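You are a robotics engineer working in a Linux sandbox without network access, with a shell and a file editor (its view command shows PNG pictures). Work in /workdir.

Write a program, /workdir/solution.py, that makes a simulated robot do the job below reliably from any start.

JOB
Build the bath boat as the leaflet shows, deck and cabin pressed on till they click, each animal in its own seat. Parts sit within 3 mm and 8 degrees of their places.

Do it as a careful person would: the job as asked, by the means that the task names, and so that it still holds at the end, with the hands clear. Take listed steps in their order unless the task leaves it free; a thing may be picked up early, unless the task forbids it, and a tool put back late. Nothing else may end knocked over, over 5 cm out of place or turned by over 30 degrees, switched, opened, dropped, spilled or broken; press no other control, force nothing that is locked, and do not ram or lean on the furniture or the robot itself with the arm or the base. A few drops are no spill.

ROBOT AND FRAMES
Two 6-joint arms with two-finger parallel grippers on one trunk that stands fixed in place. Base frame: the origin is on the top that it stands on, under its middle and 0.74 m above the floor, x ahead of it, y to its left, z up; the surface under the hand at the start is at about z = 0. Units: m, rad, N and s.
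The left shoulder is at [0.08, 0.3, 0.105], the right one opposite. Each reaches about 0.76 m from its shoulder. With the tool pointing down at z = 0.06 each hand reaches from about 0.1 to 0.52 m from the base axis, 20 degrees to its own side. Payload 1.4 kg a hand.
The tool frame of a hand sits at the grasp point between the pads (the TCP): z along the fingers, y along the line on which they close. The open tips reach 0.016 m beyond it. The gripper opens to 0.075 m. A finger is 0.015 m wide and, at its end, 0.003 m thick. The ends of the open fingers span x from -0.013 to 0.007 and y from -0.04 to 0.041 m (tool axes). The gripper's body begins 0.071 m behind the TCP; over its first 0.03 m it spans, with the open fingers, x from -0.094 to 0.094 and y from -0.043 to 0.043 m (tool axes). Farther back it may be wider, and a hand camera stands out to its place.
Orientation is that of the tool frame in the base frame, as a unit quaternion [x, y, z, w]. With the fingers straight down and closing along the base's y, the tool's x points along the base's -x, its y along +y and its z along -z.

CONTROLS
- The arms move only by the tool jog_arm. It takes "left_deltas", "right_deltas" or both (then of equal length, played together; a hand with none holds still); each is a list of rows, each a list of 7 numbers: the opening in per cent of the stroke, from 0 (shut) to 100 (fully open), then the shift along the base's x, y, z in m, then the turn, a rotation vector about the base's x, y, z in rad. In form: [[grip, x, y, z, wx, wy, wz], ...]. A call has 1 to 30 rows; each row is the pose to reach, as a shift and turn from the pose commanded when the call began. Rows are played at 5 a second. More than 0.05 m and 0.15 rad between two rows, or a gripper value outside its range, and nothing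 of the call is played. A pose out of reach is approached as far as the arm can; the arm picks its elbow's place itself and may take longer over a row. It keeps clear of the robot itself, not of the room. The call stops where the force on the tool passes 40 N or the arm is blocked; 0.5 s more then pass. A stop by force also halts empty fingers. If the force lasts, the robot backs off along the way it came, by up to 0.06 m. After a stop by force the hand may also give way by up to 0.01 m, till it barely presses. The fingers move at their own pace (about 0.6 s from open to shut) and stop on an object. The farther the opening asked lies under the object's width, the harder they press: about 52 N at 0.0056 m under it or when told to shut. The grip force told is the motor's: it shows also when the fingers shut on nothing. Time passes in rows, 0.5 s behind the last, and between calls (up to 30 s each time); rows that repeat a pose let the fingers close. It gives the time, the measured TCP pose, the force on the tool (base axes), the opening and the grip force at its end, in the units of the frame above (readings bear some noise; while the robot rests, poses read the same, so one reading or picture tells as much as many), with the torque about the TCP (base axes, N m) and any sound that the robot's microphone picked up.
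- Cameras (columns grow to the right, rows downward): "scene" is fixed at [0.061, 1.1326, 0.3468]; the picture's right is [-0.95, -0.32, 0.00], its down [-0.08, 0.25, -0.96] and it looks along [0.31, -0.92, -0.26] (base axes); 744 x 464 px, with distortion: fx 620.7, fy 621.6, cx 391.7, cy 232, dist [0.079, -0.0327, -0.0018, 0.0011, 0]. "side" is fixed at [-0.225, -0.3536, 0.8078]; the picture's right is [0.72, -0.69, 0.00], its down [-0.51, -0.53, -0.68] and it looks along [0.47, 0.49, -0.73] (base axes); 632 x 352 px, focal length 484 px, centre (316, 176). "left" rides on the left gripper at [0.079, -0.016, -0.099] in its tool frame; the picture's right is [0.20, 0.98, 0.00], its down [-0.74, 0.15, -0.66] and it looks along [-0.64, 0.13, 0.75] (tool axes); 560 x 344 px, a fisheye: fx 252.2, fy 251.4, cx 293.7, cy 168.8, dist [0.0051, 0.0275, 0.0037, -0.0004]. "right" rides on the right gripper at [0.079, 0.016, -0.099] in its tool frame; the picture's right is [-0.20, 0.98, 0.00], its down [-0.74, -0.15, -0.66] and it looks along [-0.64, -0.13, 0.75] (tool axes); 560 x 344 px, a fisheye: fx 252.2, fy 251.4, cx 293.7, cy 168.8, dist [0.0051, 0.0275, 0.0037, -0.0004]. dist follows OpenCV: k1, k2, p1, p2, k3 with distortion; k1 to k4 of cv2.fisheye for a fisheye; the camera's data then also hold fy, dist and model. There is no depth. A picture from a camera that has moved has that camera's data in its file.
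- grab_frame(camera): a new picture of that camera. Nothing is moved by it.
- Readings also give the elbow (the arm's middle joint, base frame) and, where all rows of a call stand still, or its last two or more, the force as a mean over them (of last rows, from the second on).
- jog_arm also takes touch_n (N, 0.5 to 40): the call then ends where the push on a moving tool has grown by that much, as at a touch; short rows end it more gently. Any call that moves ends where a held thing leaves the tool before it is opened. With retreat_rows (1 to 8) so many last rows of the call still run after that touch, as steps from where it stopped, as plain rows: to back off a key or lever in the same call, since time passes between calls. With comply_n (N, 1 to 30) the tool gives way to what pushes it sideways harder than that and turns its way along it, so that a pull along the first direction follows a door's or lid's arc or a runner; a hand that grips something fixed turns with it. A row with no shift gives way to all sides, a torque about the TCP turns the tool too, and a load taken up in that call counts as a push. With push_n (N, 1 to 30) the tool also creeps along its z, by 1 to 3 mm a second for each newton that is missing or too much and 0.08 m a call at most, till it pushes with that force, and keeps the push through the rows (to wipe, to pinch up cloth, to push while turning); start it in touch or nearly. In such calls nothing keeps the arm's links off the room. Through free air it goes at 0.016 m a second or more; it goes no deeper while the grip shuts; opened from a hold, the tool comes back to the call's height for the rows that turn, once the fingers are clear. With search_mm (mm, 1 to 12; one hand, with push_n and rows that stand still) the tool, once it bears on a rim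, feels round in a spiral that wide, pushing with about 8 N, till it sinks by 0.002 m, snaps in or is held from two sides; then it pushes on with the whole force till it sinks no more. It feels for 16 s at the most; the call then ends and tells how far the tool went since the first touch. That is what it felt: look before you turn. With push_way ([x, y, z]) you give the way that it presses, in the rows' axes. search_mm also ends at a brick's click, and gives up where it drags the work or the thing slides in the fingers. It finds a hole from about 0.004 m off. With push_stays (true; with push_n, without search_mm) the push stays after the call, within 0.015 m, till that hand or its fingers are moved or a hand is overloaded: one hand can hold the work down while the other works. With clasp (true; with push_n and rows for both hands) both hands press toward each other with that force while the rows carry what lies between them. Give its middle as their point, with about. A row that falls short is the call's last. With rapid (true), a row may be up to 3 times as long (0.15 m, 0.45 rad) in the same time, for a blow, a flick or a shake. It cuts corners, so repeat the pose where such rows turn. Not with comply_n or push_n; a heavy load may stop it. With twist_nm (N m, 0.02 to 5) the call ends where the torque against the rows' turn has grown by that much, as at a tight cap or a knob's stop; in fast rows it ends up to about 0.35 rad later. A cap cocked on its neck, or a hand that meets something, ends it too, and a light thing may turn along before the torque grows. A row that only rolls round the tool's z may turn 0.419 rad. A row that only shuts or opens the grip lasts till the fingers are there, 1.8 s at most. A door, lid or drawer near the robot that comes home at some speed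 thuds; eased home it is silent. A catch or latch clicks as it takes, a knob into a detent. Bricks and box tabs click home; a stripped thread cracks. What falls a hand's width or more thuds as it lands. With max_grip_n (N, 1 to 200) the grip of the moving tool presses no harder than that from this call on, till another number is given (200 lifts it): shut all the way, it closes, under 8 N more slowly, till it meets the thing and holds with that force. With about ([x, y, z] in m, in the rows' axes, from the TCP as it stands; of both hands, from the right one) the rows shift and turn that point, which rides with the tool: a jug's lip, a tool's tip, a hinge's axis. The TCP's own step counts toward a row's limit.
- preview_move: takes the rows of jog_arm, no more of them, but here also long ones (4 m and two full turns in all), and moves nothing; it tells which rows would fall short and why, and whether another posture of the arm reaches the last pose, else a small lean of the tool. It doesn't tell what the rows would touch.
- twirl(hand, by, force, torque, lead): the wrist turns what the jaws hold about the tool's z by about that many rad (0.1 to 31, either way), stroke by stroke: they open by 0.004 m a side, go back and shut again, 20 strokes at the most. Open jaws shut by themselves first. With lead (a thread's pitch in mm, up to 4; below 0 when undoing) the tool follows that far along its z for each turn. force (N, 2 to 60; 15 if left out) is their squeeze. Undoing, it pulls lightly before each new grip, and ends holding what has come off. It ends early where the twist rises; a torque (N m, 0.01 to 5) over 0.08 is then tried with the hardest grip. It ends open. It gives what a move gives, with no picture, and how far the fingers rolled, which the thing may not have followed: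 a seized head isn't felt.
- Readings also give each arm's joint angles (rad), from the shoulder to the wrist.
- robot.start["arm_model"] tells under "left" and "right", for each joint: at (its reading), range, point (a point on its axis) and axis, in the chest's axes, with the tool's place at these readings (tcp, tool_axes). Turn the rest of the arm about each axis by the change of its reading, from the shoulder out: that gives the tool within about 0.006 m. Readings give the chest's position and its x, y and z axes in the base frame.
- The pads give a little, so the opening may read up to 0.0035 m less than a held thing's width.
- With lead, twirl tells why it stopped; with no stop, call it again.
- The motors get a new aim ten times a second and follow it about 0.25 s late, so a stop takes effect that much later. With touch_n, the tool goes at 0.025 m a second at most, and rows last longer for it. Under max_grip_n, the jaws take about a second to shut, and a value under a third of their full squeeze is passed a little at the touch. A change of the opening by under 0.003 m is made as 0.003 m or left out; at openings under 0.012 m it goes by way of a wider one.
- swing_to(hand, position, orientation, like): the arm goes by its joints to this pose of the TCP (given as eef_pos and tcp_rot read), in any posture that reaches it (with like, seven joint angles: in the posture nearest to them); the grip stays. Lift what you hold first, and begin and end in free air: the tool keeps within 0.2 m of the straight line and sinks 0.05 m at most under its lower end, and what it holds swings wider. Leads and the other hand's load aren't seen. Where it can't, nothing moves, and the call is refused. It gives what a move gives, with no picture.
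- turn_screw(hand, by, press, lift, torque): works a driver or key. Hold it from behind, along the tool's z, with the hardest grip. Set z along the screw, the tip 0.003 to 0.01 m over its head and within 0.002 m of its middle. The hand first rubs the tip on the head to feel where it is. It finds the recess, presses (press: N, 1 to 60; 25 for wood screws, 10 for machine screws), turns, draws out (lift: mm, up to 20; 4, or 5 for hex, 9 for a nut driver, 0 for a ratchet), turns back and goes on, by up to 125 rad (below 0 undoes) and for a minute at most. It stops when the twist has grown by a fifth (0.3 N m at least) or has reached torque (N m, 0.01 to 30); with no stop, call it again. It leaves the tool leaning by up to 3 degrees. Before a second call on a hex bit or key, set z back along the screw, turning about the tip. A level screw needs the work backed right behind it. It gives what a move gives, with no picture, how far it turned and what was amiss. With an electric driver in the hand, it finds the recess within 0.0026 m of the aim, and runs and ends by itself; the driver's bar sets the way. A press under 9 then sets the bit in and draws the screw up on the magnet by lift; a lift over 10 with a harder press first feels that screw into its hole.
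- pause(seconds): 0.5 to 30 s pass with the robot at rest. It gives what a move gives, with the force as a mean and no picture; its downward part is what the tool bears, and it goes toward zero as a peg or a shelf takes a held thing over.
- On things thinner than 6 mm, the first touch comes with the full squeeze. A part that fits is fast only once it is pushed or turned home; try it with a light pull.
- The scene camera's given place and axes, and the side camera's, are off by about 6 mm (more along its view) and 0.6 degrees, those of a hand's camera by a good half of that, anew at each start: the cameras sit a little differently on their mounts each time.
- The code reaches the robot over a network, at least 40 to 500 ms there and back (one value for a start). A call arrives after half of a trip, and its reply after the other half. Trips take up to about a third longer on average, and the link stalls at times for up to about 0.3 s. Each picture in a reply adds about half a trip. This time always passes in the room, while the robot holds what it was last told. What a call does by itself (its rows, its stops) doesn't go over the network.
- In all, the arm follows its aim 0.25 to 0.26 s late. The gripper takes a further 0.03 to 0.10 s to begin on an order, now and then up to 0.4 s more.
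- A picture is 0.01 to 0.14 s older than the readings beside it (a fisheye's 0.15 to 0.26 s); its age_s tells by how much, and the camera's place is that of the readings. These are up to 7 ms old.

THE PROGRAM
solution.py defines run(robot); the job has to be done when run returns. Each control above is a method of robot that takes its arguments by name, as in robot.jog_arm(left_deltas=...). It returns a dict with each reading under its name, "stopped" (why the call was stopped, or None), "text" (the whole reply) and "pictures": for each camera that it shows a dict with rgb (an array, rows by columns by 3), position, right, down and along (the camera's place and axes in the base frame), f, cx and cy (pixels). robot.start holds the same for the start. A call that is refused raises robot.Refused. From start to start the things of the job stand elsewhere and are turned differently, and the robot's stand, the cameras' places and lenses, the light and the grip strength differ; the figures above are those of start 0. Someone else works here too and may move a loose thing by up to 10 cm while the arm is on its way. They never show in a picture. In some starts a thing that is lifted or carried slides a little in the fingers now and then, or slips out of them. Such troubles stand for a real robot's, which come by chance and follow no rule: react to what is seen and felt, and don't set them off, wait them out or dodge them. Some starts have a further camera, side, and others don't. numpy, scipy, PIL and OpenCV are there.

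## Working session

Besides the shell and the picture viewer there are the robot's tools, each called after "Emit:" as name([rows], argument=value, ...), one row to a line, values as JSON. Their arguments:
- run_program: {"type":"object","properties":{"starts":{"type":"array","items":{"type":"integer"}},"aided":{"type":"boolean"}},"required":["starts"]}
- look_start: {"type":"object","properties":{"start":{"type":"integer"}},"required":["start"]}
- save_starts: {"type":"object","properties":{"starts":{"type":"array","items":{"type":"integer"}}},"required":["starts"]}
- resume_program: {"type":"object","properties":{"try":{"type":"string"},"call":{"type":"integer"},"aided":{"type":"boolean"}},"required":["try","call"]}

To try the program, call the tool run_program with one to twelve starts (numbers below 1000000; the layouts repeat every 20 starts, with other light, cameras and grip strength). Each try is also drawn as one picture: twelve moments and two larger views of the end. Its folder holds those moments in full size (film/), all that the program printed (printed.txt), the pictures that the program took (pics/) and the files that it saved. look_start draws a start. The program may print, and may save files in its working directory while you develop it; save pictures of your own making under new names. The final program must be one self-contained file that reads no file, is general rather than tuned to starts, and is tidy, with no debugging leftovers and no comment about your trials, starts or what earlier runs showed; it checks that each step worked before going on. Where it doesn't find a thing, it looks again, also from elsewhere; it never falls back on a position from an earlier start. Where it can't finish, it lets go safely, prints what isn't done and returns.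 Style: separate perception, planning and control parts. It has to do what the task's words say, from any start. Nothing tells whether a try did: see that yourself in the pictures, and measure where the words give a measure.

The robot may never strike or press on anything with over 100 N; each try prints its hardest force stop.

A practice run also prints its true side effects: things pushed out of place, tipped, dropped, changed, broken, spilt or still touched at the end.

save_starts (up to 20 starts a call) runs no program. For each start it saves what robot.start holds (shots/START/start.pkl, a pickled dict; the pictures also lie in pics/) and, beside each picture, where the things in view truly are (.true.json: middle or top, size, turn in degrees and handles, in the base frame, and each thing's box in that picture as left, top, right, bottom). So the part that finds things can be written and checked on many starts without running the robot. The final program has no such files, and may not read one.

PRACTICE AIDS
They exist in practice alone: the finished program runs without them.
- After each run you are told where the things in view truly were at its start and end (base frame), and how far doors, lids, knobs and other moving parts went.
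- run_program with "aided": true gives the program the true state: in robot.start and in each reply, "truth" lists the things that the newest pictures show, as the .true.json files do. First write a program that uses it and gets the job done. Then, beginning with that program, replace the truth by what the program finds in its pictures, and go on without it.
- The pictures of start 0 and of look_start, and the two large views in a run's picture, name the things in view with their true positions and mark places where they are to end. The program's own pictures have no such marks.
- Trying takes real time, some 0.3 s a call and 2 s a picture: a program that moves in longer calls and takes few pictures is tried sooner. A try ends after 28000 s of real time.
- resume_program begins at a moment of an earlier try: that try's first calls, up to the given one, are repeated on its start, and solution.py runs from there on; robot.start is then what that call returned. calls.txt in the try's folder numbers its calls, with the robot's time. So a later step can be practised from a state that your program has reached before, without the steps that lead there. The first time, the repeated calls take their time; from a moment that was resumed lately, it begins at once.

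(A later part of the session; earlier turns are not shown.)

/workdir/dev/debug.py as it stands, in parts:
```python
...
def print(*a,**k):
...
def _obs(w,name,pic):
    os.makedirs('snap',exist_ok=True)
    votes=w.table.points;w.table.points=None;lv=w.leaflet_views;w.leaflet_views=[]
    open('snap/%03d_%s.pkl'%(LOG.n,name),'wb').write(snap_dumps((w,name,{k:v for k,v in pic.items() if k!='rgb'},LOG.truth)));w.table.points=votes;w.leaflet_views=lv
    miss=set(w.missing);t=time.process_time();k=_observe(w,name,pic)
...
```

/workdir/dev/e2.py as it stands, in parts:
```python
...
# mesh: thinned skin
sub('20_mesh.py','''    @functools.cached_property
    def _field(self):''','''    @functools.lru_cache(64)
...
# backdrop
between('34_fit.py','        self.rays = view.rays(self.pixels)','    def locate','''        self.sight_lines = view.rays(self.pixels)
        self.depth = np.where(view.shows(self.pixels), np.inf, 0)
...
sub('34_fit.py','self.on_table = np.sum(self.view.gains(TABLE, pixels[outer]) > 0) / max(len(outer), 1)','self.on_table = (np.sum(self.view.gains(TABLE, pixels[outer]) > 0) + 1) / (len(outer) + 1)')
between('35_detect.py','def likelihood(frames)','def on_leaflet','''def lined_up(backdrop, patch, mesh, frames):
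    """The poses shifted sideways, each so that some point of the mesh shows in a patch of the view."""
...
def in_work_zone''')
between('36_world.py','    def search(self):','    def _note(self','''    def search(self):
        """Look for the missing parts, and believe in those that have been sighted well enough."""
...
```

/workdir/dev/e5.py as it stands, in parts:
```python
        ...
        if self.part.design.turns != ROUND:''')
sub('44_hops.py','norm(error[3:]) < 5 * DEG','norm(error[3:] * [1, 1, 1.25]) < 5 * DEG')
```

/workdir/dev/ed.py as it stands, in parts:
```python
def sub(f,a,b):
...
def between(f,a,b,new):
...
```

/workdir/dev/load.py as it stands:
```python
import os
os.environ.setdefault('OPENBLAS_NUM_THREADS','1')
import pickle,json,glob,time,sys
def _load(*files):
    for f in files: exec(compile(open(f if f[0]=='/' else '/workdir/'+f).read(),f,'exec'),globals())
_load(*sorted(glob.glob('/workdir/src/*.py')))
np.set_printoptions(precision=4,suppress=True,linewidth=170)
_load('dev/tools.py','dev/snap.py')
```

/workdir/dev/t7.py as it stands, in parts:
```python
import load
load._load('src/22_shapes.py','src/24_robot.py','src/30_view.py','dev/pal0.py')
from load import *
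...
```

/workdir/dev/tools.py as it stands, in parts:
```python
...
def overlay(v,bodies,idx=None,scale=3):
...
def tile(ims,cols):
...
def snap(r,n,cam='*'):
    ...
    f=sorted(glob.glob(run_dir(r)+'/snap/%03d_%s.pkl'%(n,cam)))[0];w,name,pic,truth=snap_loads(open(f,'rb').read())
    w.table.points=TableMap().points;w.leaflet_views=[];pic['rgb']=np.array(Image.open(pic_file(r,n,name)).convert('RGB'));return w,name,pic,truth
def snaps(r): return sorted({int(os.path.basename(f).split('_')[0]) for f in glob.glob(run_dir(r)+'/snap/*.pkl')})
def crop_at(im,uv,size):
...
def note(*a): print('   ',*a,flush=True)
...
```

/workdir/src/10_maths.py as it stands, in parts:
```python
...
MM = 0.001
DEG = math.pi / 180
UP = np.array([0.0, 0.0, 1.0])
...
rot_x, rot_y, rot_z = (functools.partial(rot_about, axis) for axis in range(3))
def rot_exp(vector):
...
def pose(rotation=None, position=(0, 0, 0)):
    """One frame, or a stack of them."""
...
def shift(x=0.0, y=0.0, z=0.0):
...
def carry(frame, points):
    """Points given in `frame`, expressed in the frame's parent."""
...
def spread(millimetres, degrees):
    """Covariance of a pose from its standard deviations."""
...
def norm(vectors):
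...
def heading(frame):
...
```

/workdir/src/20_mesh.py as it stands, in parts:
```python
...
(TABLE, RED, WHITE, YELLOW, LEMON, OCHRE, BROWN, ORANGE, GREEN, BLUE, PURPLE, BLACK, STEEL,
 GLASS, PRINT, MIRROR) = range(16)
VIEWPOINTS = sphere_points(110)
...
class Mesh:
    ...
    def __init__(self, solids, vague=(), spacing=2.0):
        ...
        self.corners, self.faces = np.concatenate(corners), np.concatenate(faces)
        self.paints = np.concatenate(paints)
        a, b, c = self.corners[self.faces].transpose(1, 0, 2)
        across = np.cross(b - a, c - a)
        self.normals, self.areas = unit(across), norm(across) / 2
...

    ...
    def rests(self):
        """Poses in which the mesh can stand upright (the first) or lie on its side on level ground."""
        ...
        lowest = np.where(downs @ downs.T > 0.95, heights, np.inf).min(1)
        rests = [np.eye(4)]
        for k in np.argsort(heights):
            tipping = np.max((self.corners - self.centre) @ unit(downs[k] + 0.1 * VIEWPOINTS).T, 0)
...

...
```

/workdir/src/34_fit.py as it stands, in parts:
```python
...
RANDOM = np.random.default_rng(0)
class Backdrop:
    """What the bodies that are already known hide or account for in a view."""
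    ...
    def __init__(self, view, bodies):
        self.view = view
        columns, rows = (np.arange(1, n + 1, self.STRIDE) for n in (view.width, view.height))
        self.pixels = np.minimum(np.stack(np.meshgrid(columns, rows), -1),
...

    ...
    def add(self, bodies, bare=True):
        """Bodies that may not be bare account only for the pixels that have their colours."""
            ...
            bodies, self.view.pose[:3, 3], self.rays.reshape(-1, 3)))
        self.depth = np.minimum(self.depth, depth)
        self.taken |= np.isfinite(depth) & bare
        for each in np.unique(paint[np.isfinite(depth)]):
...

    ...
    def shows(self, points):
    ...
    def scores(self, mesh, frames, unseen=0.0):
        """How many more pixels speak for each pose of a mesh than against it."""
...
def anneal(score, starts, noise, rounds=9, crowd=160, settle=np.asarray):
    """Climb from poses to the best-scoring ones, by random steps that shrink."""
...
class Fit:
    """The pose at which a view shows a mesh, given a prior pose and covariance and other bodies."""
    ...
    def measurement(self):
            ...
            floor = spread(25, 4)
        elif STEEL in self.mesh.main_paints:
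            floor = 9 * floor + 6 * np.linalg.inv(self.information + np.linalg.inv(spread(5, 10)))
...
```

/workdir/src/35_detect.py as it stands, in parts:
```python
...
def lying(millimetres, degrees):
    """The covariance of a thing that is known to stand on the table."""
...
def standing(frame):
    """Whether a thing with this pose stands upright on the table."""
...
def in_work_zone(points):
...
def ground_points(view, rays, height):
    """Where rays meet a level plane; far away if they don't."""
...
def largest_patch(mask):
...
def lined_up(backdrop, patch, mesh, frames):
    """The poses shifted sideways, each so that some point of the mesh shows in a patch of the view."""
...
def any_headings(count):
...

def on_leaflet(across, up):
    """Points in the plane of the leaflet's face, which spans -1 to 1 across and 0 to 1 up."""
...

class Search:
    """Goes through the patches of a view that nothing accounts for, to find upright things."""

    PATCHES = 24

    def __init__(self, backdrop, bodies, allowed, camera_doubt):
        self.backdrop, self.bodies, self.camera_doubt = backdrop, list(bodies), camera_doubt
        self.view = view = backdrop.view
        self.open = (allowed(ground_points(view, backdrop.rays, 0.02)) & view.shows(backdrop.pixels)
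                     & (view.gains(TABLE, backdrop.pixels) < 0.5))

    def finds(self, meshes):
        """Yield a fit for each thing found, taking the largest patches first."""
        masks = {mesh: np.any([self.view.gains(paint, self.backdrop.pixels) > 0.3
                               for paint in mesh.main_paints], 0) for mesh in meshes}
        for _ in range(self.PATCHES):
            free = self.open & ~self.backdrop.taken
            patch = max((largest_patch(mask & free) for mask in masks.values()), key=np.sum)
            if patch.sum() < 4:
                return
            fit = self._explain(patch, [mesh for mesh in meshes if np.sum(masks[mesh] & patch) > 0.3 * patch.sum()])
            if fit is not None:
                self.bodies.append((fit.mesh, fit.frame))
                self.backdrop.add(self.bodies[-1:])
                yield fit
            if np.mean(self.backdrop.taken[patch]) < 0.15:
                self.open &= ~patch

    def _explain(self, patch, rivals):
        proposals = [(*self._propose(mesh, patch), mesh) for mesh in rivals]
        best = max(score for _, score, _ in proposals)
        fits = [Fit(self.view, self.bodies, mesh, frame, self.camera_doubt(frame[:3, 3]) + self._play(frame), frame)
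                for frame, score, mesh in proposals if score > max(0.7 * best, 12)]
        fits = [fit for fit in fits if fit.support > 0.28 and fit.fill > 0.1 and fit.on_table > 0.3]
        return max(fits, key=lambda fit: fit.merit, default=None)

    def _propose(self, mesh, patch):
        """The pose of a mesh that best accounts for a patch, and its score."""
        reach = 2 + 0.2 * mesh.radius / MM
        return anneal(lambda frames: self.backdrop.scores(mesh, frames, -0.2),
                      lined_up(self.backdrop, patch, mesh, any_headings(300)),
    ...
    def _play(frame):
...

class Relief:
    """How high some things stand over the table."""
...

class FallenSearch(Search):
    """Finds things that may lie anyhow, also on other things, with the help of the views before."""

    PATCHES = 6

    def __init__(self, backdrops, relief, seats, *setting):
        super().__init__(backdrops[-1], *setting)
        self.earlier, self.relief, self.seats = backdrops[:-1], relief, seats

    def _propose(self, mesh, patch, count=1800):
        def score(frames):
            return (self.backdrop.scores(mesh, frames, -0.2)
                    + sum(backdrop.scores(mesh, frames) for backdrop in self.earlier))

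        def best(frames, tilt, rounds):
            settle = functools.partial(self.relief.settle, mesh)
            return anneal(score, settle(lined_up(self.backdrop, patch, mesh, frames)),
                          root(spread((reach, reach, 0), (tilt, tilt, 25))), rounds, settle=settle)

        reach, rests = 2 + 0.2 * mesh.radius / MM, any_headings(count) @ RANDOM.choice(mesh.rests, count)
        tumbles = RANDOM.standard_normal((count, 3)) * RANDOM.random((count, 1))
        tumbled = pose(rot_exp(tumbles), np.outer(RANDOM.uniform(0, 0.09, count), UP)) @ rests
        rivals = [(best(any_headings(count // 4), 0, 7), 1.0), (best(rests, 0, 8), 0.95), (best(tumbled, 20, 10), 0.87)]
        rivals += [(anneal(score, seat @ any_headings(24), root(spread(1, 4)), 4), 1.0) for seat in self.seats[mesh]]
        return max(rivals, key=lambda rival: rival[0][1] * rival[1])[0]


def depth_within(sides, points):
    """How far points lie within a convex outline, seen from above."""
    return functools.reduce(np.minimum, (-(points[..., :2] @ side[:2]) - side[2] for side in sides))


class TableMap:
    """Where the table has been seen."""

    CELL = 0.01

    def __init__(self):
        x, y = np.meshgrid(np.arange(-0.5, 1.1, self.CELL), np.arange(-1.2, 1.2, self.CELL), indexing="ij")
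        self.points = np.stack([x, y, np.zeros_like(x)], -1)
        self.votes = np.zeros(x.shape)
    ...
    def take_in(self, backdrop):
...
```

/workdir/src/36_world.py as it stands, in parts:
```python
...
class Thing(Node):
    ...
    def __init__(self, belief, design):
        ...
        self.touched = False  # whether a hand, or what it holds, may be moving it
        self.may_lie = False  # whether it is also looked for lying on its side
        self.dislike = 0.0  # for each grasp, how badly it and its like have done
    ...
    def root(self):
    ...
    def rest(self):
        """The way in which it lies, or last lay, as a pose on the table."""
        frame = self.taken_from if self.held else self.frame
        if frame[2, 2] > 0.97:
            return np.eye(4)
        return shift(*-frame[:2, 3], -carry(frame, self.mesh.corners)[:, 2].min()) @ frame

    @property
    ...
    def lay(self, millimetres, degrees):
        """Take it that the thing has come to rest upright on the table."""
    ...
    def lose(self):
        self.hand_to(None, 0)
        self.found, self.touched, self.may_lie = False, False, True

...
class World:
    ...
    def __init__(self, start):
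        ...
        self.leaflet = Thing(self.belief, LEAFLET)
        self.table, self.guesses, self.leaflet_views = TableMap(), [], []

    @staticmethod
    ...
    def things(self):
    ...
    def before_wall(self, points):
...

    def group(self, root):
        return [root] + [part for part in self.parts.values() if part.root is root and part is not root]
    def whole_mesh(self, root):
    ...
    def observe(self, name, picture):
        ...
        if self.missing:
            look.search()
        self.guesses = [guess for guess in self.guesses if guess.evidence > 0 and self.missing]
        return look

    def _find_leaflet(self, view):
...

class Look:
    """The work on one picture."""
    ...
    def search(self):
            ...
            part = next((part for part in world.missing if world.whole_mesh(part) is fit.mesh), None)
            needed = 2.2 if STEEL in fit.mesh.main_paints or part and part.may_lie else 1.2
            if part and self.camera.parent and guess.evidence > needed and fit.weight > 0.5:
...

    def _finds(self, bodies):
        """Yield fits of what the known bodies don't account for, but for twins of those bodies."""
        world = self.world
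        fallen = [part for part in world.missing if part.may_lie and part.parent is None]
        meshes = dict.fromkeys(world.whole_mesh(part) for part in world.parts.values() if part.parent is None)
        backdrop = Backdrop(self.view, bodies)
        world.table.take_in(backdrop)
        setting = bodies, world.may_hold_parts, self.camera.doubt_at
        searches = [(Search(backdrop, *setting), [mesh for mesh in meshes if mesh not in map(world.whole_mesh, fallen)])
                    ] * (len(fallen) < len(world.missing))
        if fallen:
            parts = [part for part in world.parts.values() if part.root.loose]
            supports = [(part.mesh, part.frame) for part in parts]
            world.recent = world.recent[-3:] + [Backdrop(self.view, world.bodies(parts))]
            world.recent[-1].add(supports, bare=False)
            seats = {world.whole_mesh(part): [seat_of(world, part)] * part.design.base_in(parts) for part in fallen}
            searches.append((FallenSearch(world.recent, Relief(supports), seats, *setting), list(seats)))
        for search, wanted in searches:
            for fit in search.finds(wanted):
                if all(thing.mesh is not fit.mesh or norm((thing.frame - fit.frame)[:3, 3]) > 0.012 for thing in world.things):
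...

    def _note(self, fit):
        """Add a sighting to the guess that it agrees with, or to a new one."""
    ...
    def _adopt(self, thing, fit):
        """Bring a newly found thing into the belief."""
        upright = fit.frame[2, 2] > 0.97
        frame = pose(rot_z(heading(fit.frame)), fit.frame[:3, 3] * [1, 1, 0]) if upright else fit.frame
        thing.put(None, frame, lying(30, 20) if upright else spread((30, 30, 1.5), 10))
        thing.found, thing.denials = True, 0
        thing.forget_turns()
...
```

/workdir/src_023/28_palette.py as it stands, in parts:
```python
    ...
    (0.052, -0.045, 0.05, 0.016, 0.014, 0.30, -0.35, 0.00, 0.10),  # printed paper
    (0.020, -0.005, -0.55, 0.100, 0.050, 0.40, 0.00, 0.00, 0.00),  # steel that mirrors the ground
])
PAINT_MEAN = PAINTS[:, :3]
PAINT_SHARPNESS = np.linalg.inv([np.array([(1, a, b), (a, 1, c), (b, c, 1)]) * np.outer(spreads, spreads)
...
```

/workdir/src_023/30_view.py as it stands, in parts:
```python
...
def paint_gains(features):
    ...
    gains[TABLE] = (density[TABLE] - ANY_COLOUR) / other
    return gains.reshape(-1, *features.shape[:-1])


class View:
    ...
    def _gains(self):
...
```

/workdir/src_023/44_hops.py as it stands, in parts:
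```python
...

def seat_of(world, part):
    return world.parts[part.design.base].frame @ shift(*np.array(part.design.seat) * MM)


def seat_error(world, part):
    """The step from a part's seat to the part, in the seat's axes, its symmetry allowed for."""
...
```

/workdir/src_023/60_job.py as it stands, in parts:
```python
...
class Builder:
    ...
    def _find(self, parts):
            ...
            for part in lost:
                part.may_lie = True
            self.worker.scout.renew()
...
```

```bash
cd /workdir/dev && cat > e3.py <<'E'
from ed import *
between('36_world.py','    def _finds(self, bodies):','    def _note(self','''    def _finds(self, bodies):
        """Yield fits of what the known bodies don't account for."""
        world, backdrop = self.world, Backdrop(self.view, bodies)
        world.table.take_in(backdrop)
        setting = bodies, world.may_hold_parts, self.camera.doubt_at
        fallen = {world.whole_mesh(part): part for part in world.missing if part.may_lie}
        if not all(part.may_lie for part in world.missing):
            meshes = dict.fromkeys(world.whole_mesh(part) for part in world.parts.values() if part.parent is None)
            yield from Search(backdrop, *setting).finds([mesh for mesh in meshes if mesh not in fallen])
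        if fallen:
            parts = [part for part in world.parts.values() if part.root.loose]
            supports = [(part.mesh, part.frame) for part in parts]
            world.recent = world.recent[-3:] + [Backdrop(self.view, world.bodies(parts))]
            world.recent[-1].add(supports, bare=False)
            seats = {mesh: [seat_of(world, part) for base in parts if base.name == part.design.base]
                     for mesh, part in fallen.items()}
            yield from FallenSearch(world.recent, Relief(supports), seats, *setting).finds(list(fallen))

''')
sub('35_detect.py','''        fits = [fit for fit in fits if fit.support > 0.28 and fit.fill > 0.1 and fit.on_table > 0.3]
''','''        fits = [fit for fit in fits if fit.support > 0.28 and fit.fill > 0.1 and fit.on_table > 0.3
                and all(norm((fit.frame - frame)[:3, 3]) > 0.012 for mesh, frame in self.bodies if mesh is fit.mesh)]
''')
sub('35_detect.py','seat @ any_headings(24)','seat @ pose(rot_z(np.arange(24) * 15 * DEG))')
sub('36_world.py','''    def group(self, root):''','''    def may_hold_parts(self, points):
        return in_work_zone(points) & (self.before_wall(points) > -0.02)

    def group(self, root):''')
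sub('36_world.py','''        self.table, self.guesses, self.leaflet_views = TableMap(), [], []
''','''        self.table, self.guesses = TableMap(), []
        self.leaflet_views, self.recent = [], []  # the latest backdrops, while something is sought
''')
sub('36_world.py','''            look.search()
''','''            look.search()
        if not self.missing:
            self.recent = []
''')
sub('36_world.py','''        upright = fit.frame[2, 2] > 0.97
        frame = pose(rot_z(heading(fit.frame)), fit.frame[:3, 3] * [1, 1, 0]) if upright else fit.frame
        thing.put(None, frame, lying(30, 20) if upright else spread((30, 30, 1.5), 10))
''','''        upright = not thing.may_lie or standing(fit.frame)
        frame = pose(rot_z(heading(fit.frame)), fit.frame[:3, 3] * [1, 1, 0]) if upright else fit.frame
        thing.put(None, frame, lying(30, 20) if upright else spread((10, 10, 2.5), 8))
''')
sub('36_world.py','''        """The way in which it lies, or last lay, as a pose on the table."""
        frame = self.taken_from if self.held else self.frame
        if frame[2, 2] > 0.97:
            return np.eye(4)
        return shift(*-frame[:2, 3], -carry(frame, self.mesh.corners)[:, 2].min()) @ frame
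''','''        """The steady way to lie on the table that is most like the way in which it lies, or last lay."""
        frame = self.taken_from if self.held else self.frame
        return self.mesh.rests[np.argmax(self.mesh.rests[:, 2, :3] @ frame[2, :3])]

    @property
    def perched(self):
        """Whether it lies loose on another part."""
        return self.loose and carry(self.frame, self.mesh.corners)[:, 2].min() > 3 * MM
''')
sub('36_world.py','# whether it is also looked for lying on its side','# whether it is also looked for lying on its side or on other parts')
sub('44_hops.py','''def seat_of(world, part):
    return world.parts[part.design.base].frame @ shift(*np.array(part.design.seat) * MM)


''','')
sub('36_world.py','''class Look:''','''def seat_of(world, part):
    return world.parts[part.design.base].frame @ shift(*np.array(part.design.seat) * MM)


class Look:''')
E
PYTHONPATH=. python3 e3.py; sed -i 's/w.leaflet_views=\[\];pic/w.leaflet_views=[];w.recent=[];pic/' tools.py
sed -i 's/lv=w.leaflet_views;w.leaflet_views=\[\]/lv=w.leaflet_views,w.recent;w.leaflet_views=w.recent=[]/; s/w.leaflet_views=lv/w.leaflet_views,w.recent=lv/' debug.py
cat > t66.py <<'E'
# replay the search for a lost part over successive pictures: t66.py RUN PART a b
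from load import *
import load;load.note=lambda *a:0
r,name=sys.argv[1:3];a,b=map(int,sys.argv[3:5]);rec=[];gs=[];ims=[]
on=Look._note
def nt(s,fit):
    g=on(s,fit);print('     find',[p.name for p in s.world.parts.values() if p.mesh is fit.mesh][:1],(carry(fit.frame,fit.mesh.middle)/MM).round(),'up',fit.frame[:3,2].round(2),'hd %.0f sup %.2f fill %.2f shown %.2f w %.2f ev %.2f'%(heading(fit.frame)/DEG,fit.support,fit.fill,fit.shown,fit.weight,g.evidence));s.last=fit;return g
Look._note=nt
for n in snaps(r):
    if a<=n<=b:
        w,cam,pic,truth=snap(r,n);p=w.parts[name]
        if p.found: p.lose()
        w.recent=rec;w.guesses=gs;t=time.time();k=w.observe(cam,pic);rec=w.recent;gs=w.guesses
        print(n,cam[0],'%.1fs'%(time.time()-t),'FOUND'*p.found,[np.round(np.array(x['centre'])*1000) for x in truth if name.split()[-1] in x['name']])
        if hasattr(k,'last') and len(ims)<6:
            im=overlay(k.view,[(k.last.mesh,k.last.frame)]+w.bodies([p]),[0],3);ims.append(crop_at(im,k.view.pixels(carry(k.last.frame,k.last.mesh.middle))*3,360))
        if p.found: gs=[];rec=[]
if ims: cv2.imwrite('v/a.png',tile(ims,3))
E
python3 t66.py 023_start74 ballast 66 125
```

```text
     find ['ballast'] [ -90. -261.   21.] up [ 0.34  0.91 -0.23] hd -64 sup 0.29 fill 0.67 shown 1.00 w 0.09 ev 0.09
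66 l 6.6s  [array([338., 312.,  17.])]
     find ['ballast'] [-54. 147.  20.] up [0.48 0.82 0.3 ] hd 140 sup 0.41 fill 0.86 shown 0.89 w 0.11 ev 0.11
     find ['ballast'] [346. 305.  32.] up [-0.89 -0.08  0.44] hd -120 sup 0.29 fill 0.47 shown 1.00 w 0.34 ev 0.34
     find ['ballast'] [ 781. -179.   15.] up [-0.74  0.66 -0.13] hd -135 sup 0.35 fill 0.35 shown 1.00 w 0.27 ev 0.27
     find ['ballast'] [ 780. -378.    8.] up [-0.69  0.72  0.01] hd 43 sup 0.33 fill 0.70 shown 1.00 w 0.03 ev 0.03
68 l 2.7s  [array([338., 312.,  17.])]
     find ['ballast'] [ 196. -353.   14.] up [-0.38 -0.87 -0.3 ] hd -21 sup 0.42 fill 0.22 shown 1.00 w 0.11 ev 0.11
     find ['ballast'] [ 439. -357.   12.] up [ 0.    0.37 -0.93] hd 172 sup 0.38 fill 0.19 shown 1.00 w 0.07 ev 0.07
70 l 3.6s  [array([338., 312.,  17.])]
72 l 2.1s  [array([338., 312.,  17.])]
     find ['ballast'] [ 201. -375.    8.] up [-0.  0.  1.] hd -178 sup 0.37 fill 1.00 shown 0.98 w 0.17 ev 0.28
     find ['ballast'] [ 783. -198.   14.] up [-0.88 -0.48 -0.07] hd 120 sup 0.32 fill 0.45 shown 0.92 w 0.21 ev 0.48
     find ['ballast'] [778. 188.  24.] up [-0.66 -0.74  0.15] hd 109 sup 0.32 fill 0.84 shown 1.00 w 0.03 ev 0.03
     find ['ballast'] [773.  63.  16.] up [-0.73 -0.57  0.36] hd 122 sup 0.42 fill 0.84 shown 1.00 w 0.44 ev 0.44
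74 r 5.6s  [array([338., 312.,  17.])]
76 l 2.5s  [array([338., 312.,  17.])]
     find ['ballast'] [409. 409.  56.] up [ 0.82 -0.54 -0.19] hd -113 sup 0.32 fill 0.24 shown 1.00 w 0.55 ev 0.55
78 l 2.7s  [array([338., 312.,  17.])]
     find ['ballast'] [ -66. -156.   11.] up [ 0.75 -0.09  0.65] hd 86 sup 0.48 fill 0.67 shown 0.70 w 0.74 ev 0.74
80 r 4.1s  [array([338., 312.,  17.])]
82 l 2.0s  [array([338., 312.,  17.])]
     find ['ballast'] [ 737. -155.   21.] up [-0.56  0.83  0.04] hd 28 sup 0.39 fill 0.55 shown 0.50 w 0.16 ev 0.16
85 l 3.0s  [array([338., 312.,  17.])]
     find ['ballast'] [368. 248.  19.] up [-0.59  0.74 -0.33] hd 51 sup 0.29 fill 0.29 shown 1.00 w 0.31 ev 0.31
88 l 4.2s  [array([338., 312.,  17.])]
     find ['ballast'] [ 294. -389.    8.] up [-0. -0.  1.] hd -1 sup 0.28 fill 0.76 shown 1.00 w 0.23 ev 0.23
     find ['ballast'] [-62. 193.  20.] up [ 0.46 -0.74  0.49] hd 13 sup 0.46 fill 0.77 shown 0.94 w 0.46 ev 0.46
     find ['ballast'] [788. -89.  14.] up [-0.9  -0.24  0.37] hd -80 sup 0.29 fill 0.59 shown 1.00 w 0.13 ev 0.13
90 r 2.8s  [array([338., 312.,  17.])]
     find ['ballast'] [ 784. -171.   13.] up [-0.85  0.51 -0.14] hd -123 sup 0.38 fill 0.47 shown 0.99 w 0.41 ev 0.41
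     find ['ballast'] [ 784. -371.    8.] up [-0.61  0.79  0.03] hd 37 sup 0.35 fill 0.73 shown 1.00 w 0.05 ev 0.05
92 l 1.8s  [array([338., 312.,  17.])]
     find ['ballast'] [786. 498.  16.] up [-0.81 -0.32  0.5 ] hd 105 sup 0.38 fill 0.88 shown 1.00 w 0.61 ev 0.61
     find ['ballast'] [810. 596.   5.] up [-0.92 -0.03 -0.39] hd 92 sup 0.38 fill 0.30 shown 1.00 w 0.55 ev 0.55
94 l 3.7s  [array([338., 312.,  17.])]
     find ['ballast'] [811. 540.   4.] up [-0.85 -0.04 -0.52] hd 94 sup 0.36 fill 0.37 shown 1.00 w 0.34 ev 0.34
     find ['ballast'] [524. 911.  21.] up [-0.89 -0.38  0.26] hd 120 sup 0.35 fill 0.79 shown 1.00 w 0.13 ev 0.13
97 l 2.6s  [array([338., 312.,  17.])]
     find ['ballast'] [269. 946.   7.] up [-0.07 -1.   -0.02] hd 176 sup 0.33 fill 0.52 shown 1.00 w 0.08 ev 0.08
     find ['ballast'] [344. 944.   7.] up [-0.14 -0.98 -0.12] hd -9 sup 0.29 fill 0.48 shown 1.00 w 0.04 ev 0.04
     find ['ballast'] [490. 920.  18.] up [-0.83 -0.46  0.31] hd 128 sup 0.39 fill 0.92 shown 1.00 w 0.18 ev 0.30
99 l 2.6s  [array([338., 312.,  17.])]
     find ['ballast'] [ 111. -354.   22.] up [0.97 0.2  0.11] hd -71 sup 0.35 fill 0.74 shown 0.92 w 0.54 ev 0.54
102 r 3.4s  [array([338., 312.,  17.])]
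     find ['ballast'] [ 74. 930.   9.] up [ 0.23 -0.93  0.28] hd 13 sup 0.39 fill 0.85 shown 1.00 w 0.18 ev 0.18
106 r 3.4s  [array([338., 312.,  17.])]
     find ['ballast'] [ 803. -284.    5.] up [-0.91  0.42  0.02] hd 66 sup 0.36 fill 0.59 shown 1.00 w 0.17 ev 0.17
     find ['ballast'] [274. 414.  20.] up [-0.08 -0.92 -0.4 ] hd -167 sup 0.31 fill 0.18 shown 1.00 w 0.41 ev 0.41
     find ['ballast'] [328. 476.  50.] up [ 0.98  0.15 -0.1 ] hd 98 sup 0.29 fill 0.20 shown 1.00 w 0.29 ev 0.29
108 l 2.8s  [array([338., 312.,  17.])]
     find ['ballast'] [309. 680.  17.] up [-0.06  1.   -0.06] hd 4 sup 0.29 fill 0.24 shown 1.00 w 0.31 ev 0.31
     find ['ballast'] [346. 306.  16.] up [ 0.77 -0.57 -0.29] hd -127 sup 0.41 fill 0.25 shown 1.00 w 0.87 ev 0.87
111 l 2.5s  [array([338., 312.,  17.])]
     find ['ballast'] [800. 497.   7.] up [-0.97 -0.13  0.19] hd 98 sup 0.32 fill 0.82 shown 1.00 w 0.28 ev 0.64
114 l 1.1s  [array([338., 312.,  17.])]
116 l 0.2s  [array([338., 312.,  17.])]
     find ['ballast'] [301. 935.  10.] up [-0.11 -0.94  0.31] hd 174 sup 0.39 fill 0.98 shown 1.00 w 0.18 ev 0.18
     find ['ballast'] [352. 934.   9.] up [-0.05 -0.95  0.31] hd 177 sup 0.39 fill 0.96 shown 1.00 w 0.34 ev 0.34
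     find ['ballast'] [799. -67.  18.] up [-0.52  0.85 -0.11] hd 65 sup 0.29 fill 0.24 shown 0.65 w 0.10 ev 0.24
118 l 3.3s  [array([338., 312.,  17.])]
120 r 3.3s  [array([338., 312.,  17.])]
     find ['ballast'] [ 800. -109.    7.] up [-0.93  0.33 -0.12] hd 69 sup 0.33 fill 0.44 shown 1.00 w 0.30 ev 0.53
     find ['ballast'] [520. -64.  27.] up [-0.48 -0.8  -0.36] hd -167 sup 0.32 fill 0.24 shown 1.00 w 0.44 ev 0.44
     find ['ballast'] [ 449. -347.   16.] up [-0.3  -0.87 -0.38] hd -17 sup 0.38 fill 0.25 shown 0.98 w 0.18 ev 0.25
122 l 3.7s  [array([338., 312.,  17.])]
```

```bash
cd /workdir/dev && cat > e4.py <<'E'
from ed import *
between('36_world.py','    def _finds(self, bodies):','    def _note(self','''    def _finds(self, bodies):
        """Yield fits of what the known bodies don't account for."""
        world, backdrop = self.world, Backdrop(self.view, bodies)
        world.table.take_in(backdrop)
        fallen = [part for part in world.missing if part.stray]
        if len(fallen) < len(world.missing):
            meshes = [world.whole_mesh(part) for part in world.parts.values() if part.parent is None and part not in fallen]
            yield from Search(backdrop, bodies, world.may_hold_parts, self.camera.doubt_at).finds(dict.fromkeys(meshes))
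        if fallen:
            parts = [part for part in world.parts.values() if part.root.loose]
            supports = [(part.mesh, part.frame) for part in parts]
            world.recent = world.recent[-3:] + [Backdrop(self.view, world.bodies(parts))]
            world.recent[-1].add(supports, bare=False)
        for part in fallen:
            part.stray += 0.01
            seats = [seat_of(world, part) for base in parts if base.name == part.design.base]
            yield from FallenSearch(world.recent, Relief(supports), seats, bodies, lambda points: world.may_hold_parts(points)
                                    & (norm((points - part.frame[:3, 3])[..., :2]) < part.stray + part.mesh.radius),
                                    self.camera.doubt_at).finds([world.whole_mesh(part)])

''')
sub('35_detect.py','for seat in self.seats[mesh]]','for seat in self.seats]')
sub('36_world.py','''        self.may_lie = False  # whether it is also looked for lying on its side or on other parts
''','''        self.stray = 0.0  # how far from its last place it is sought lying anyhow, if it is lost
''')
sub('36_world.py','self.found, self.touched, self.may_lie = False, False, True','self.found, self.touched, self.stray = False, False, 0.14')
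sub('36_world.py','part and part.may_lie','part and part.stray')
sub('36_world.py','not thing.may_lie or','not thing.stray or')
sub('60_job.py','part.may_lie = True','part.stray = 2.0')
sub('20_mesh.py','''        rests = [np.eye(4)]
        for k in np.argsort(heights):''','''        rests = [np.eye(4)]
        for k in [] if self.mirrors else np.argsort(heights):''')
sub('20_mesh.py','''        self.paints = np.concatenate(paints)
''','''        self.paints = np.concatenate(paints)
        self.mirrors = MIRROR in self.paints  # then whichever face is up counts as its top
''')
sub('35_detect.py','''            return (self.backdrop.scores(mesh, frames, -0.2)
                    + sum(backdrop.scores(mesh, frames) for backdrop in self.earlier))
''','''            total = self.backdrop.scores(mesh, frames, -0.2) + sum(view.scores(mesh, frames) for view in self.earlier)
            return np.where(mesh.mirrors & (frames[:, 2, 2] < 0.65), -np.inf, total)
''')
sub('34_fit.py','elif STEEL in self.mesh.main_paints:','elif self.mesh.mirrors:')
sub('36_world.py','2.2 if STEEL in fit.mesh.main_paints','2.2 if fit.mesh.mirrors')
E
PYTHONPATH=. python3 e4.py
cat >> tools.py <<'E'
_snap0=snap
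def snap(*a):
    o=_snap0(*a)
    for p in o[0].parts.values():
        if not hasattr(p,'stray'): p.stray=0.14*p.may_lie
    return o
E
python3 t66.py 023_start74 ballast 66 125
```

```text
66 l 5.1s  [array([338., 312.,  17.])]
     find ['ballast'] [344. 306.  24.] up [-0.6  -0.43  0.67] hd -122 sup 0.46 fill 0.29 shown 1.00 w 1.46 ev 1.46
68 l 1.1s  [array([338., 312.,  17.])]
70 l 1.0s  [array([338., 312.,  17.])]
72 l 0.3s  [array([338., 312.,  17.])]
74 r 1.3s  [array([338., 312.,  17.])]
76 l 0.5s  [array([338., 312.,  17.])]
     find ['ballast'] [342. 318.  30.] up [ 0.43 -0.42  0.8 ] hd 71 sup 0.33 fill 0.36 shown 1.00 w 0.49 ev 1.94
78 l 1.3s  [array([338., 312.,  17.])]
80 r 0.9s  [array([338., 312.,  17.])]
82 l 0.1s  [array([338., 312.,  17.])]
85 l 0.2s  [array([338., 312.,  17.])]
88 l 1.2s  [array([338., 312.,  17.])]
90 r 0.4s  [array([338., 312.,  17.])]
92 l 0.2s  [array([338., 312.,  17.])]
94 l 1.9s  [array([338., 312.,  17.])]
97 l 0.1s  [array([338., 312.,  17.])]
99 l 0.3s  [array([338., 312.,  17.])]
102 r 0.6s  [array([338., 312.,  17.])]
106 r 0.5s  [array([338., 312.,  17.])]
     find ['ballast'] [324. 479.  53.] up [ 0.72 -0.06  0.69] hd -81 sup 0.32 fill 0.21 shown 1.00 w 0.55 ev 0.55
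108 l 1.5s  [array([338., 312.,  17.])]
     find ['ballast'] [336. 311.  31.] up [ 0.35 -0.5   0.79] hd -76 sup 0.34 fill 0.23 shown 1.00 w 0.52 ev 2.47
111 l 0.8s FOUND [array([338., 312.,  17.])]
114 l 0.2s  [array([338., 312.,  17.])]
116 l 0.2s  [array([338., 312.,  17.])]
     find ['ballast'] [343. 303.  22.] up [0.46 0.03 0.89] hd 49 sup 0.51 fill 0.48 shown 1.00 w 1.56 ev 1.56
118 l 0.8s  [array([338., 312.,  17.])]
120 r 0.5s  [array([338., 312.,  17.])]
122 l 0.4s  [array([338., 312.,  17.])]
```

```bash
cd /workdir/dev && cat > t67.py <<'E'
from load import *
import load;load.note=lambda *a:0
r='023_start74';rec=[];ims=[]
op=FallenSearch._propose
def pr(s,mesh,patch):
    f,sc=op(s,mesh,patch);m=carry(f,mesh.middle)
    if norm(m-(.338,.312,.017))<.05:
        fit=Fit(s.view,s.bodies,mesh,f,s.camera_doubt(f[:3,3])+s._play(f),f)
        print('  patch',patch.sum(),(m/MM).round(),f[:3,2].round(2),round(heading(f)/DEG),round(sc),'->',(carry(fit.frame,mesh.middle)/MM).round(),fit.frame[:3,2].round(2),'sup %.2f fill %.2f'%(fit.support,fit.fill))
        uv=s.view.pixels(m)*3
        ims.append(crop_at(overlay(s.view,[(mesh,f)]+s.bodies,[0],3),uv,300));ims.append(crop_at(overlay(s.view,[(mesh,fit.frame)]+s.bodies,[0],3),uv,300))
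        g=s.view._gains[STEEL];ims.append(crop_at(cv2.resize(np.uint8(127+127*np.stack([g,g,g],-1)),None,fx=3,fy=3),uv,300))
    return f,sc
FallenSearch._propose=pr
for n in (66,68,70,76,78,94,111):
    w,cam,pic,truth=snap(r,n);p=w.parts['ballast'];w.recent=rec;print(n);k=w.observe(cam,pic);rec=w.recent
cv2.imwrite('v/a.png',tile(ims[:18],6))
E
python3 t67.py
```

```text
66
68
  patch 45 [342. 308.  32.] [-0.46 -0.6   0.66] -122 367 -> [344. 306.  24.] [-0.6  -0.43  0.67] sup 0.46 fill 0.29
70
76
78
94
  patch 59 [343. 312.  21.] [ 0.52 -0.49  0.7 ] -130 377 -> [346. 309.  21.] [ 0.24 -0.32  0.92] sup 0.30 fill 0.44
111
```

View /workdir/dev/v/a.png

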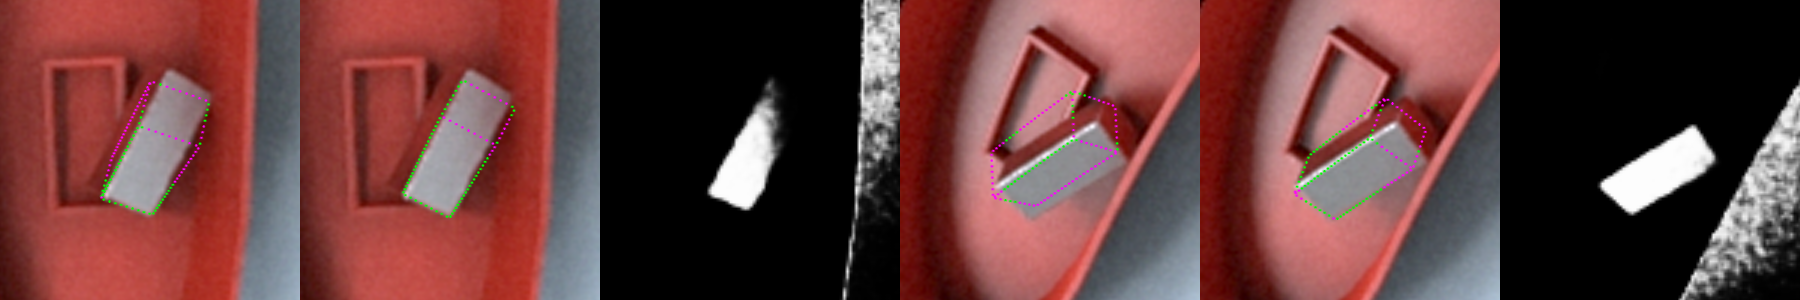

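```bash
cd /workdir/dev && cat > e5.py <<'E'
from ed import *
sub('28_palette.py','''  # steel that mirrors the ground
''','''  # steel that mirrors the ground
    (0.100, -0.024, -0.25, 0.045, 0.008, 0.38, 0.00, 0.00, 0.00),  # steel that mirrors some of the hull
''')
sub('20_mesh.py','GLASS, PRINT, MIRROR) = range(16)','GLASS, PRINT, MIRROR, TINGED) = range(17)')
sub('30_view.py','''        return gains

    def gains''','''        gains[STEEL] = np.maximum(gains[STEEL], gains[TINGED] - 0.3)
        return gains

    def gains''')
sub('34_fit.py','''        self.view = view
        columns, rows''','''        self.view, self.bodies = view, []
        columns, rows''')
sub('34_fit.py','''        self.depth = np.minimum(self.depth, depth)
        self.taken |=''','''        self.depth, self.bodies = np.minimum(self.depth, depth), self.bodies + bodies
        self.taken |=''')
between('35_detect.py','class Search:','class Relief','''class Search:
    """Goes through the patches of a view that nothing accounts for, to find upright things."""

    PATCHES = 24

    def __init__(self, backdrop, allowed, camera_doubt):
        self.backdrop, self.camera_doubt = backdrop, camera_doubt
        self.view = view = backdrop.view
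        self.open = (allowed(ground_points(view, backdrop.rays, 0.02)) & view.shows(backdrop.pixels)
                     & (view.gains(TABLE, backdrop.pixels) < 0.5))

    def finds(self, meshes):
        """Yield a fit for each thing found, taking the largest patches first."""
        masks = {mesh: np.any([self.view.gains(paint, self.backdrop.pixels) > 0.3
                               for paint in mesh.main_paints], 0) for mesh in meshes}
        for _ in range(self.PATCHES):
            free = self.open & ~self.backdrop.taken
            patch = max((largest_patch(mask & free) for mask in masks.values()), key=np.sum)
            if patch.sum() < 4:
                return
            fit = self._explain(patch, [mesh for mesh in meshes if np.sum(masks[mesh] & patch) > 0.3 * patch.sum()])
            if fit is not None:
                self.backdrop.add([(fit.mesh, fit.frame)])
                yield fit
            if np.mean(self.backdrop.taken[patch]) < 0.15:
                self.open &= ~patch

    def _explain(self, patch, rivals):
        """The fit of the mesh that best accounts for a patch, if any does."""
        proposals = [(*anneal(functools.partial(self.backdrop.scores, mesh, unseen=-0.2),
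                              lined_up(self.backdrop, patch, mesh, any_headings(300)), steps_for(mesh, 0),
                              rounds=7, crowd=120), mesh) for mesh in rivals]
        best = max(score for _, score, _ in proposals)
        fits = [Fit(self.view, self.backdrop.bodies, mesh, frame, self.camera_doubt(frame[:3, 3]) + lying(3, 10), frame)
                for frame, score, mesh in proposals if score > max(0.7 * best, 12)]
        return max(filter(self._is_new, fits), key=lambda fit: fit.merit, default=None)

    def _is_new(self, fit):
        """Whether a fit shows a thing, and not one that is known."""
        return (fit.support > 0.28 and fit.fill > 0.1 and fit.on_table > 0.3
                and all(norm((fit.frame - frame)[:3, 3]) > 0.012 for mesh, frame in fit.others if mesh is fit.mesh))


''')
between('35_detect.py','class FallenSearch','def depth_within','''class FallenSearch(Search):
    """Finds a thing that may lie anyhow, also on other things, with the help of the views before."""

    PATCHES = 5

    def __init__(self, backdrops, relief, seats, allowed, camera_doubt):
        super().__init__(backdrops[-1], allowed, camera_doubt)
        self.backdrops, self.relief, self.seats = backdrops, relief, seats

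    def _explain(self, patch, rivals):
        mesh, = rivals
        proposals = self._propose(mesh, patch)
        best = max(score for _, score in proposals)
        refined = [self._refine(mesh, frame) for frame, score in proposals if score > max(0.5 * best, 12)]
        fit, _ = max(refined, key=lambda pair: pair[1], default=(None, 0))
        note("      rivals", [(round(m), round(f.frame[2, 2], 2)) for f, m in refined], [round(max(s, -999)) for _, s in proposals])
        return fit if fit and self._is_new(fit) else None

    def _propose(self, mesh, patch, count=900):
        """Poses that account for a patch, with their scores: upright, at rest, tilted or in the seat."""
        def score(frames):
            total = sum(backdrop.scores(mesh, frames, -0.2 * (backdrop is self.backdrop)) for backdrop in self.backdrops)
            return np.where(mesh.mirrors & (frames[:, 2, 2] < 0.7), -np.inf, total)

        settle, proposals = functools.partial(self.relief.settle, mesh), []
        for rests, tilt in [(mesh.rests[:1], 0), (mesh.rests[:1], 8)] + [(mesh.rests, tilt) for tilt in (0, 0, 12, 50)]:
            frames = pose(rot_exp(RANDOM.normal(0, tilt * DEG, (count, 3))), np.outer(RANDOM.uniform(-0.05, 0.09, count).clip(0), UP))
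            frames = lined_up(self.backdrop, patch, mesh, frames @ any_headings(count) @ RANDOM.choice(rests, count))
            proposals.append(anneal(score, settle(frames), steps_for(mesh, tilt / 2.5), 8, 120, settle))
        return proposals + [anneal(score, seat @ pose(rot_z(np.arange(24) * 15 * DEG)), root(spread(1, 4)), 4)
                            for seat in self.seats]

    def _refine(self, mesh, frame):
        """Fit a mesh to each view in turn, twice over. Returns the last fit and the merit of all."""
        doubt, fits = spread(2, 8), []
        for backdrop in self.backdrops * 2:
            fits.append(fit := Fit(backdrop.view, backdrop.bodies, mesh, frame, doubt + spread(0.7, 1), frame, (5, 3, 2)))
            if fit.support > 0.2:
                frame, doubt = fit.frame, np.linalg.inv(np.linalg.inv(fit.prior) + fit.information)
        merit = sum(fit.outline * (fit.support - 0.15 + 0.2 * fit.fill) for fit in fits[-len(self.backdrops):])
        lift = abs(frame[2, 3] - self.relief.settle(mesh, frame[None])[0, 2, 3])
        return fits[-1], merit * (1 + 0.05 * standing(frame)) / (1 + lift / 0.1)


''')
sub('35_detect.py','''def on_leaflet''','''def steps_for(mesh, tilt):
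    """The size of the steps by which the pose of a mesh is sought, with a tilt in degrees."""
    reach = 2 + 0.2 * mesh.radius / MM
    return root(spread((reach, reach, 0), (tilt, tilt, 25)))


def on_leaflet''')
sub('36_world.py','Search(backdrop, bodies, world','Search(backdrop, world')
sub('36_world.py','seats, bodies, lambda','seats, lambda')
E
PYTHONPATH=. python3 e5.py;python3 t66.py 023_start74 ballast 66 125
```

```text
66 l 6.9s  [array([338., 312.,  17.])]
     find ['ballast'] [344. 309.  16.] up [ 0.22 -0.08  0.97] hd 47 sup 0.46 fill 0.67 shown 1.00 w 1.41 ev 1.41
68 l 3.8s  [array([338., 312.,  17.])]
     find ['ballast'] [334. 431.  59.] up [-0.8  -0.18  0.58] hd -55 sup 0.40 fill 0.68 shown 0.82 w 0.86 ev 0.86
70 l 5.0s  [array([338., 312.,  17.])]
72 l 0.4s  [array([338., 312.,  17.])]
74 r 1.6s  [array([338., 312.,  17.])]
76 l 4.9s  [array([338., 312.,  17.])]
     find ['ballast'] [346. 309.  17.] up [ 0.2  -0.04  0.98] hd 48 sup 0.43 fill 0.54 shown 1.00 w 1.01 ev 2.42
78 l 5.8s FOUND [array([338., 312.,  17.])]
80 r 1.0s  [array([338., 312.,  17.])]
82 l 0.2s  [array([338., 312.,  17.])]
85 l 0.4s  [array([338., 312.,  17.])]
88 l 6.7s  [array([338., 312.,  17.])]
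90 r 0.5s  [array([338., 312.,  17.])]
92 l 0.3s  [array([338., 312.,  17.])]
     find ['ballast'] [362. 329.  44.] up [ 0.13 -0.17  0.98] hd -135 sup 0.32 fill 0.65 shown 1.00 w 0.31 ev 0.31
94 l 6.2s  [array([338., 312.,  17.])]
97 l 0.2s  [array([338., 312.,  17.])]
99 l 0.3s  [array([338., 312.,  17.])]
102 r 0.6s  [array([338., 312.,  17.])]
106 r 0.5s  [array([338., 312.,  17.])]
     find ['ballast'] [301. 384.  50.] up [ 0.29 -0.14  0.95] hd 86 sup 0.41 fill 0.39 shown 1.00 w 0.94 ev 0.94
     find ['ballast'] [339. 463.  45.] up [ 0.47 -0.17  0.87] hd -146 sup 0.39 fill 0.25 shown 1.00 w 0.94 ev 0.94
     find ['ballast'] [278. 417.  20.] up [ 0.59 -0.15  0.79] hd 22 sup 0.30 fill 0.21 shown 1.00 w 0.33 ev 0.33
108 l 4.5s  [array([338., 312.,  17.])]
     find ['ballast'] [342. 312.  27.] up [ 0.13 -0.45  0.88] hd -111 sup 0.34 fill 0.44 shown 1.00 w 0.54 ev 0.54
111 l 1.2s  [array([338., 312.,  17.])]
114 l 0.3s  [array([338., 312.,  17.])]
116 l 0.2s  [array([338., 312.,  17.])]
     find ['ballast'] [346. 308.  18.] up [ 0.36 -0.06  0.93] hd 47 sup 0.61 fill 0.82 shown 1.00 w 1.56 ev 2.10
118 l 4.4s  [array([338., 312.,  17.])]
120 r 0.6s  [array([338., 312.,  17.])]
122 l 0.4s  [array([338., 312.,  17.])]
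```

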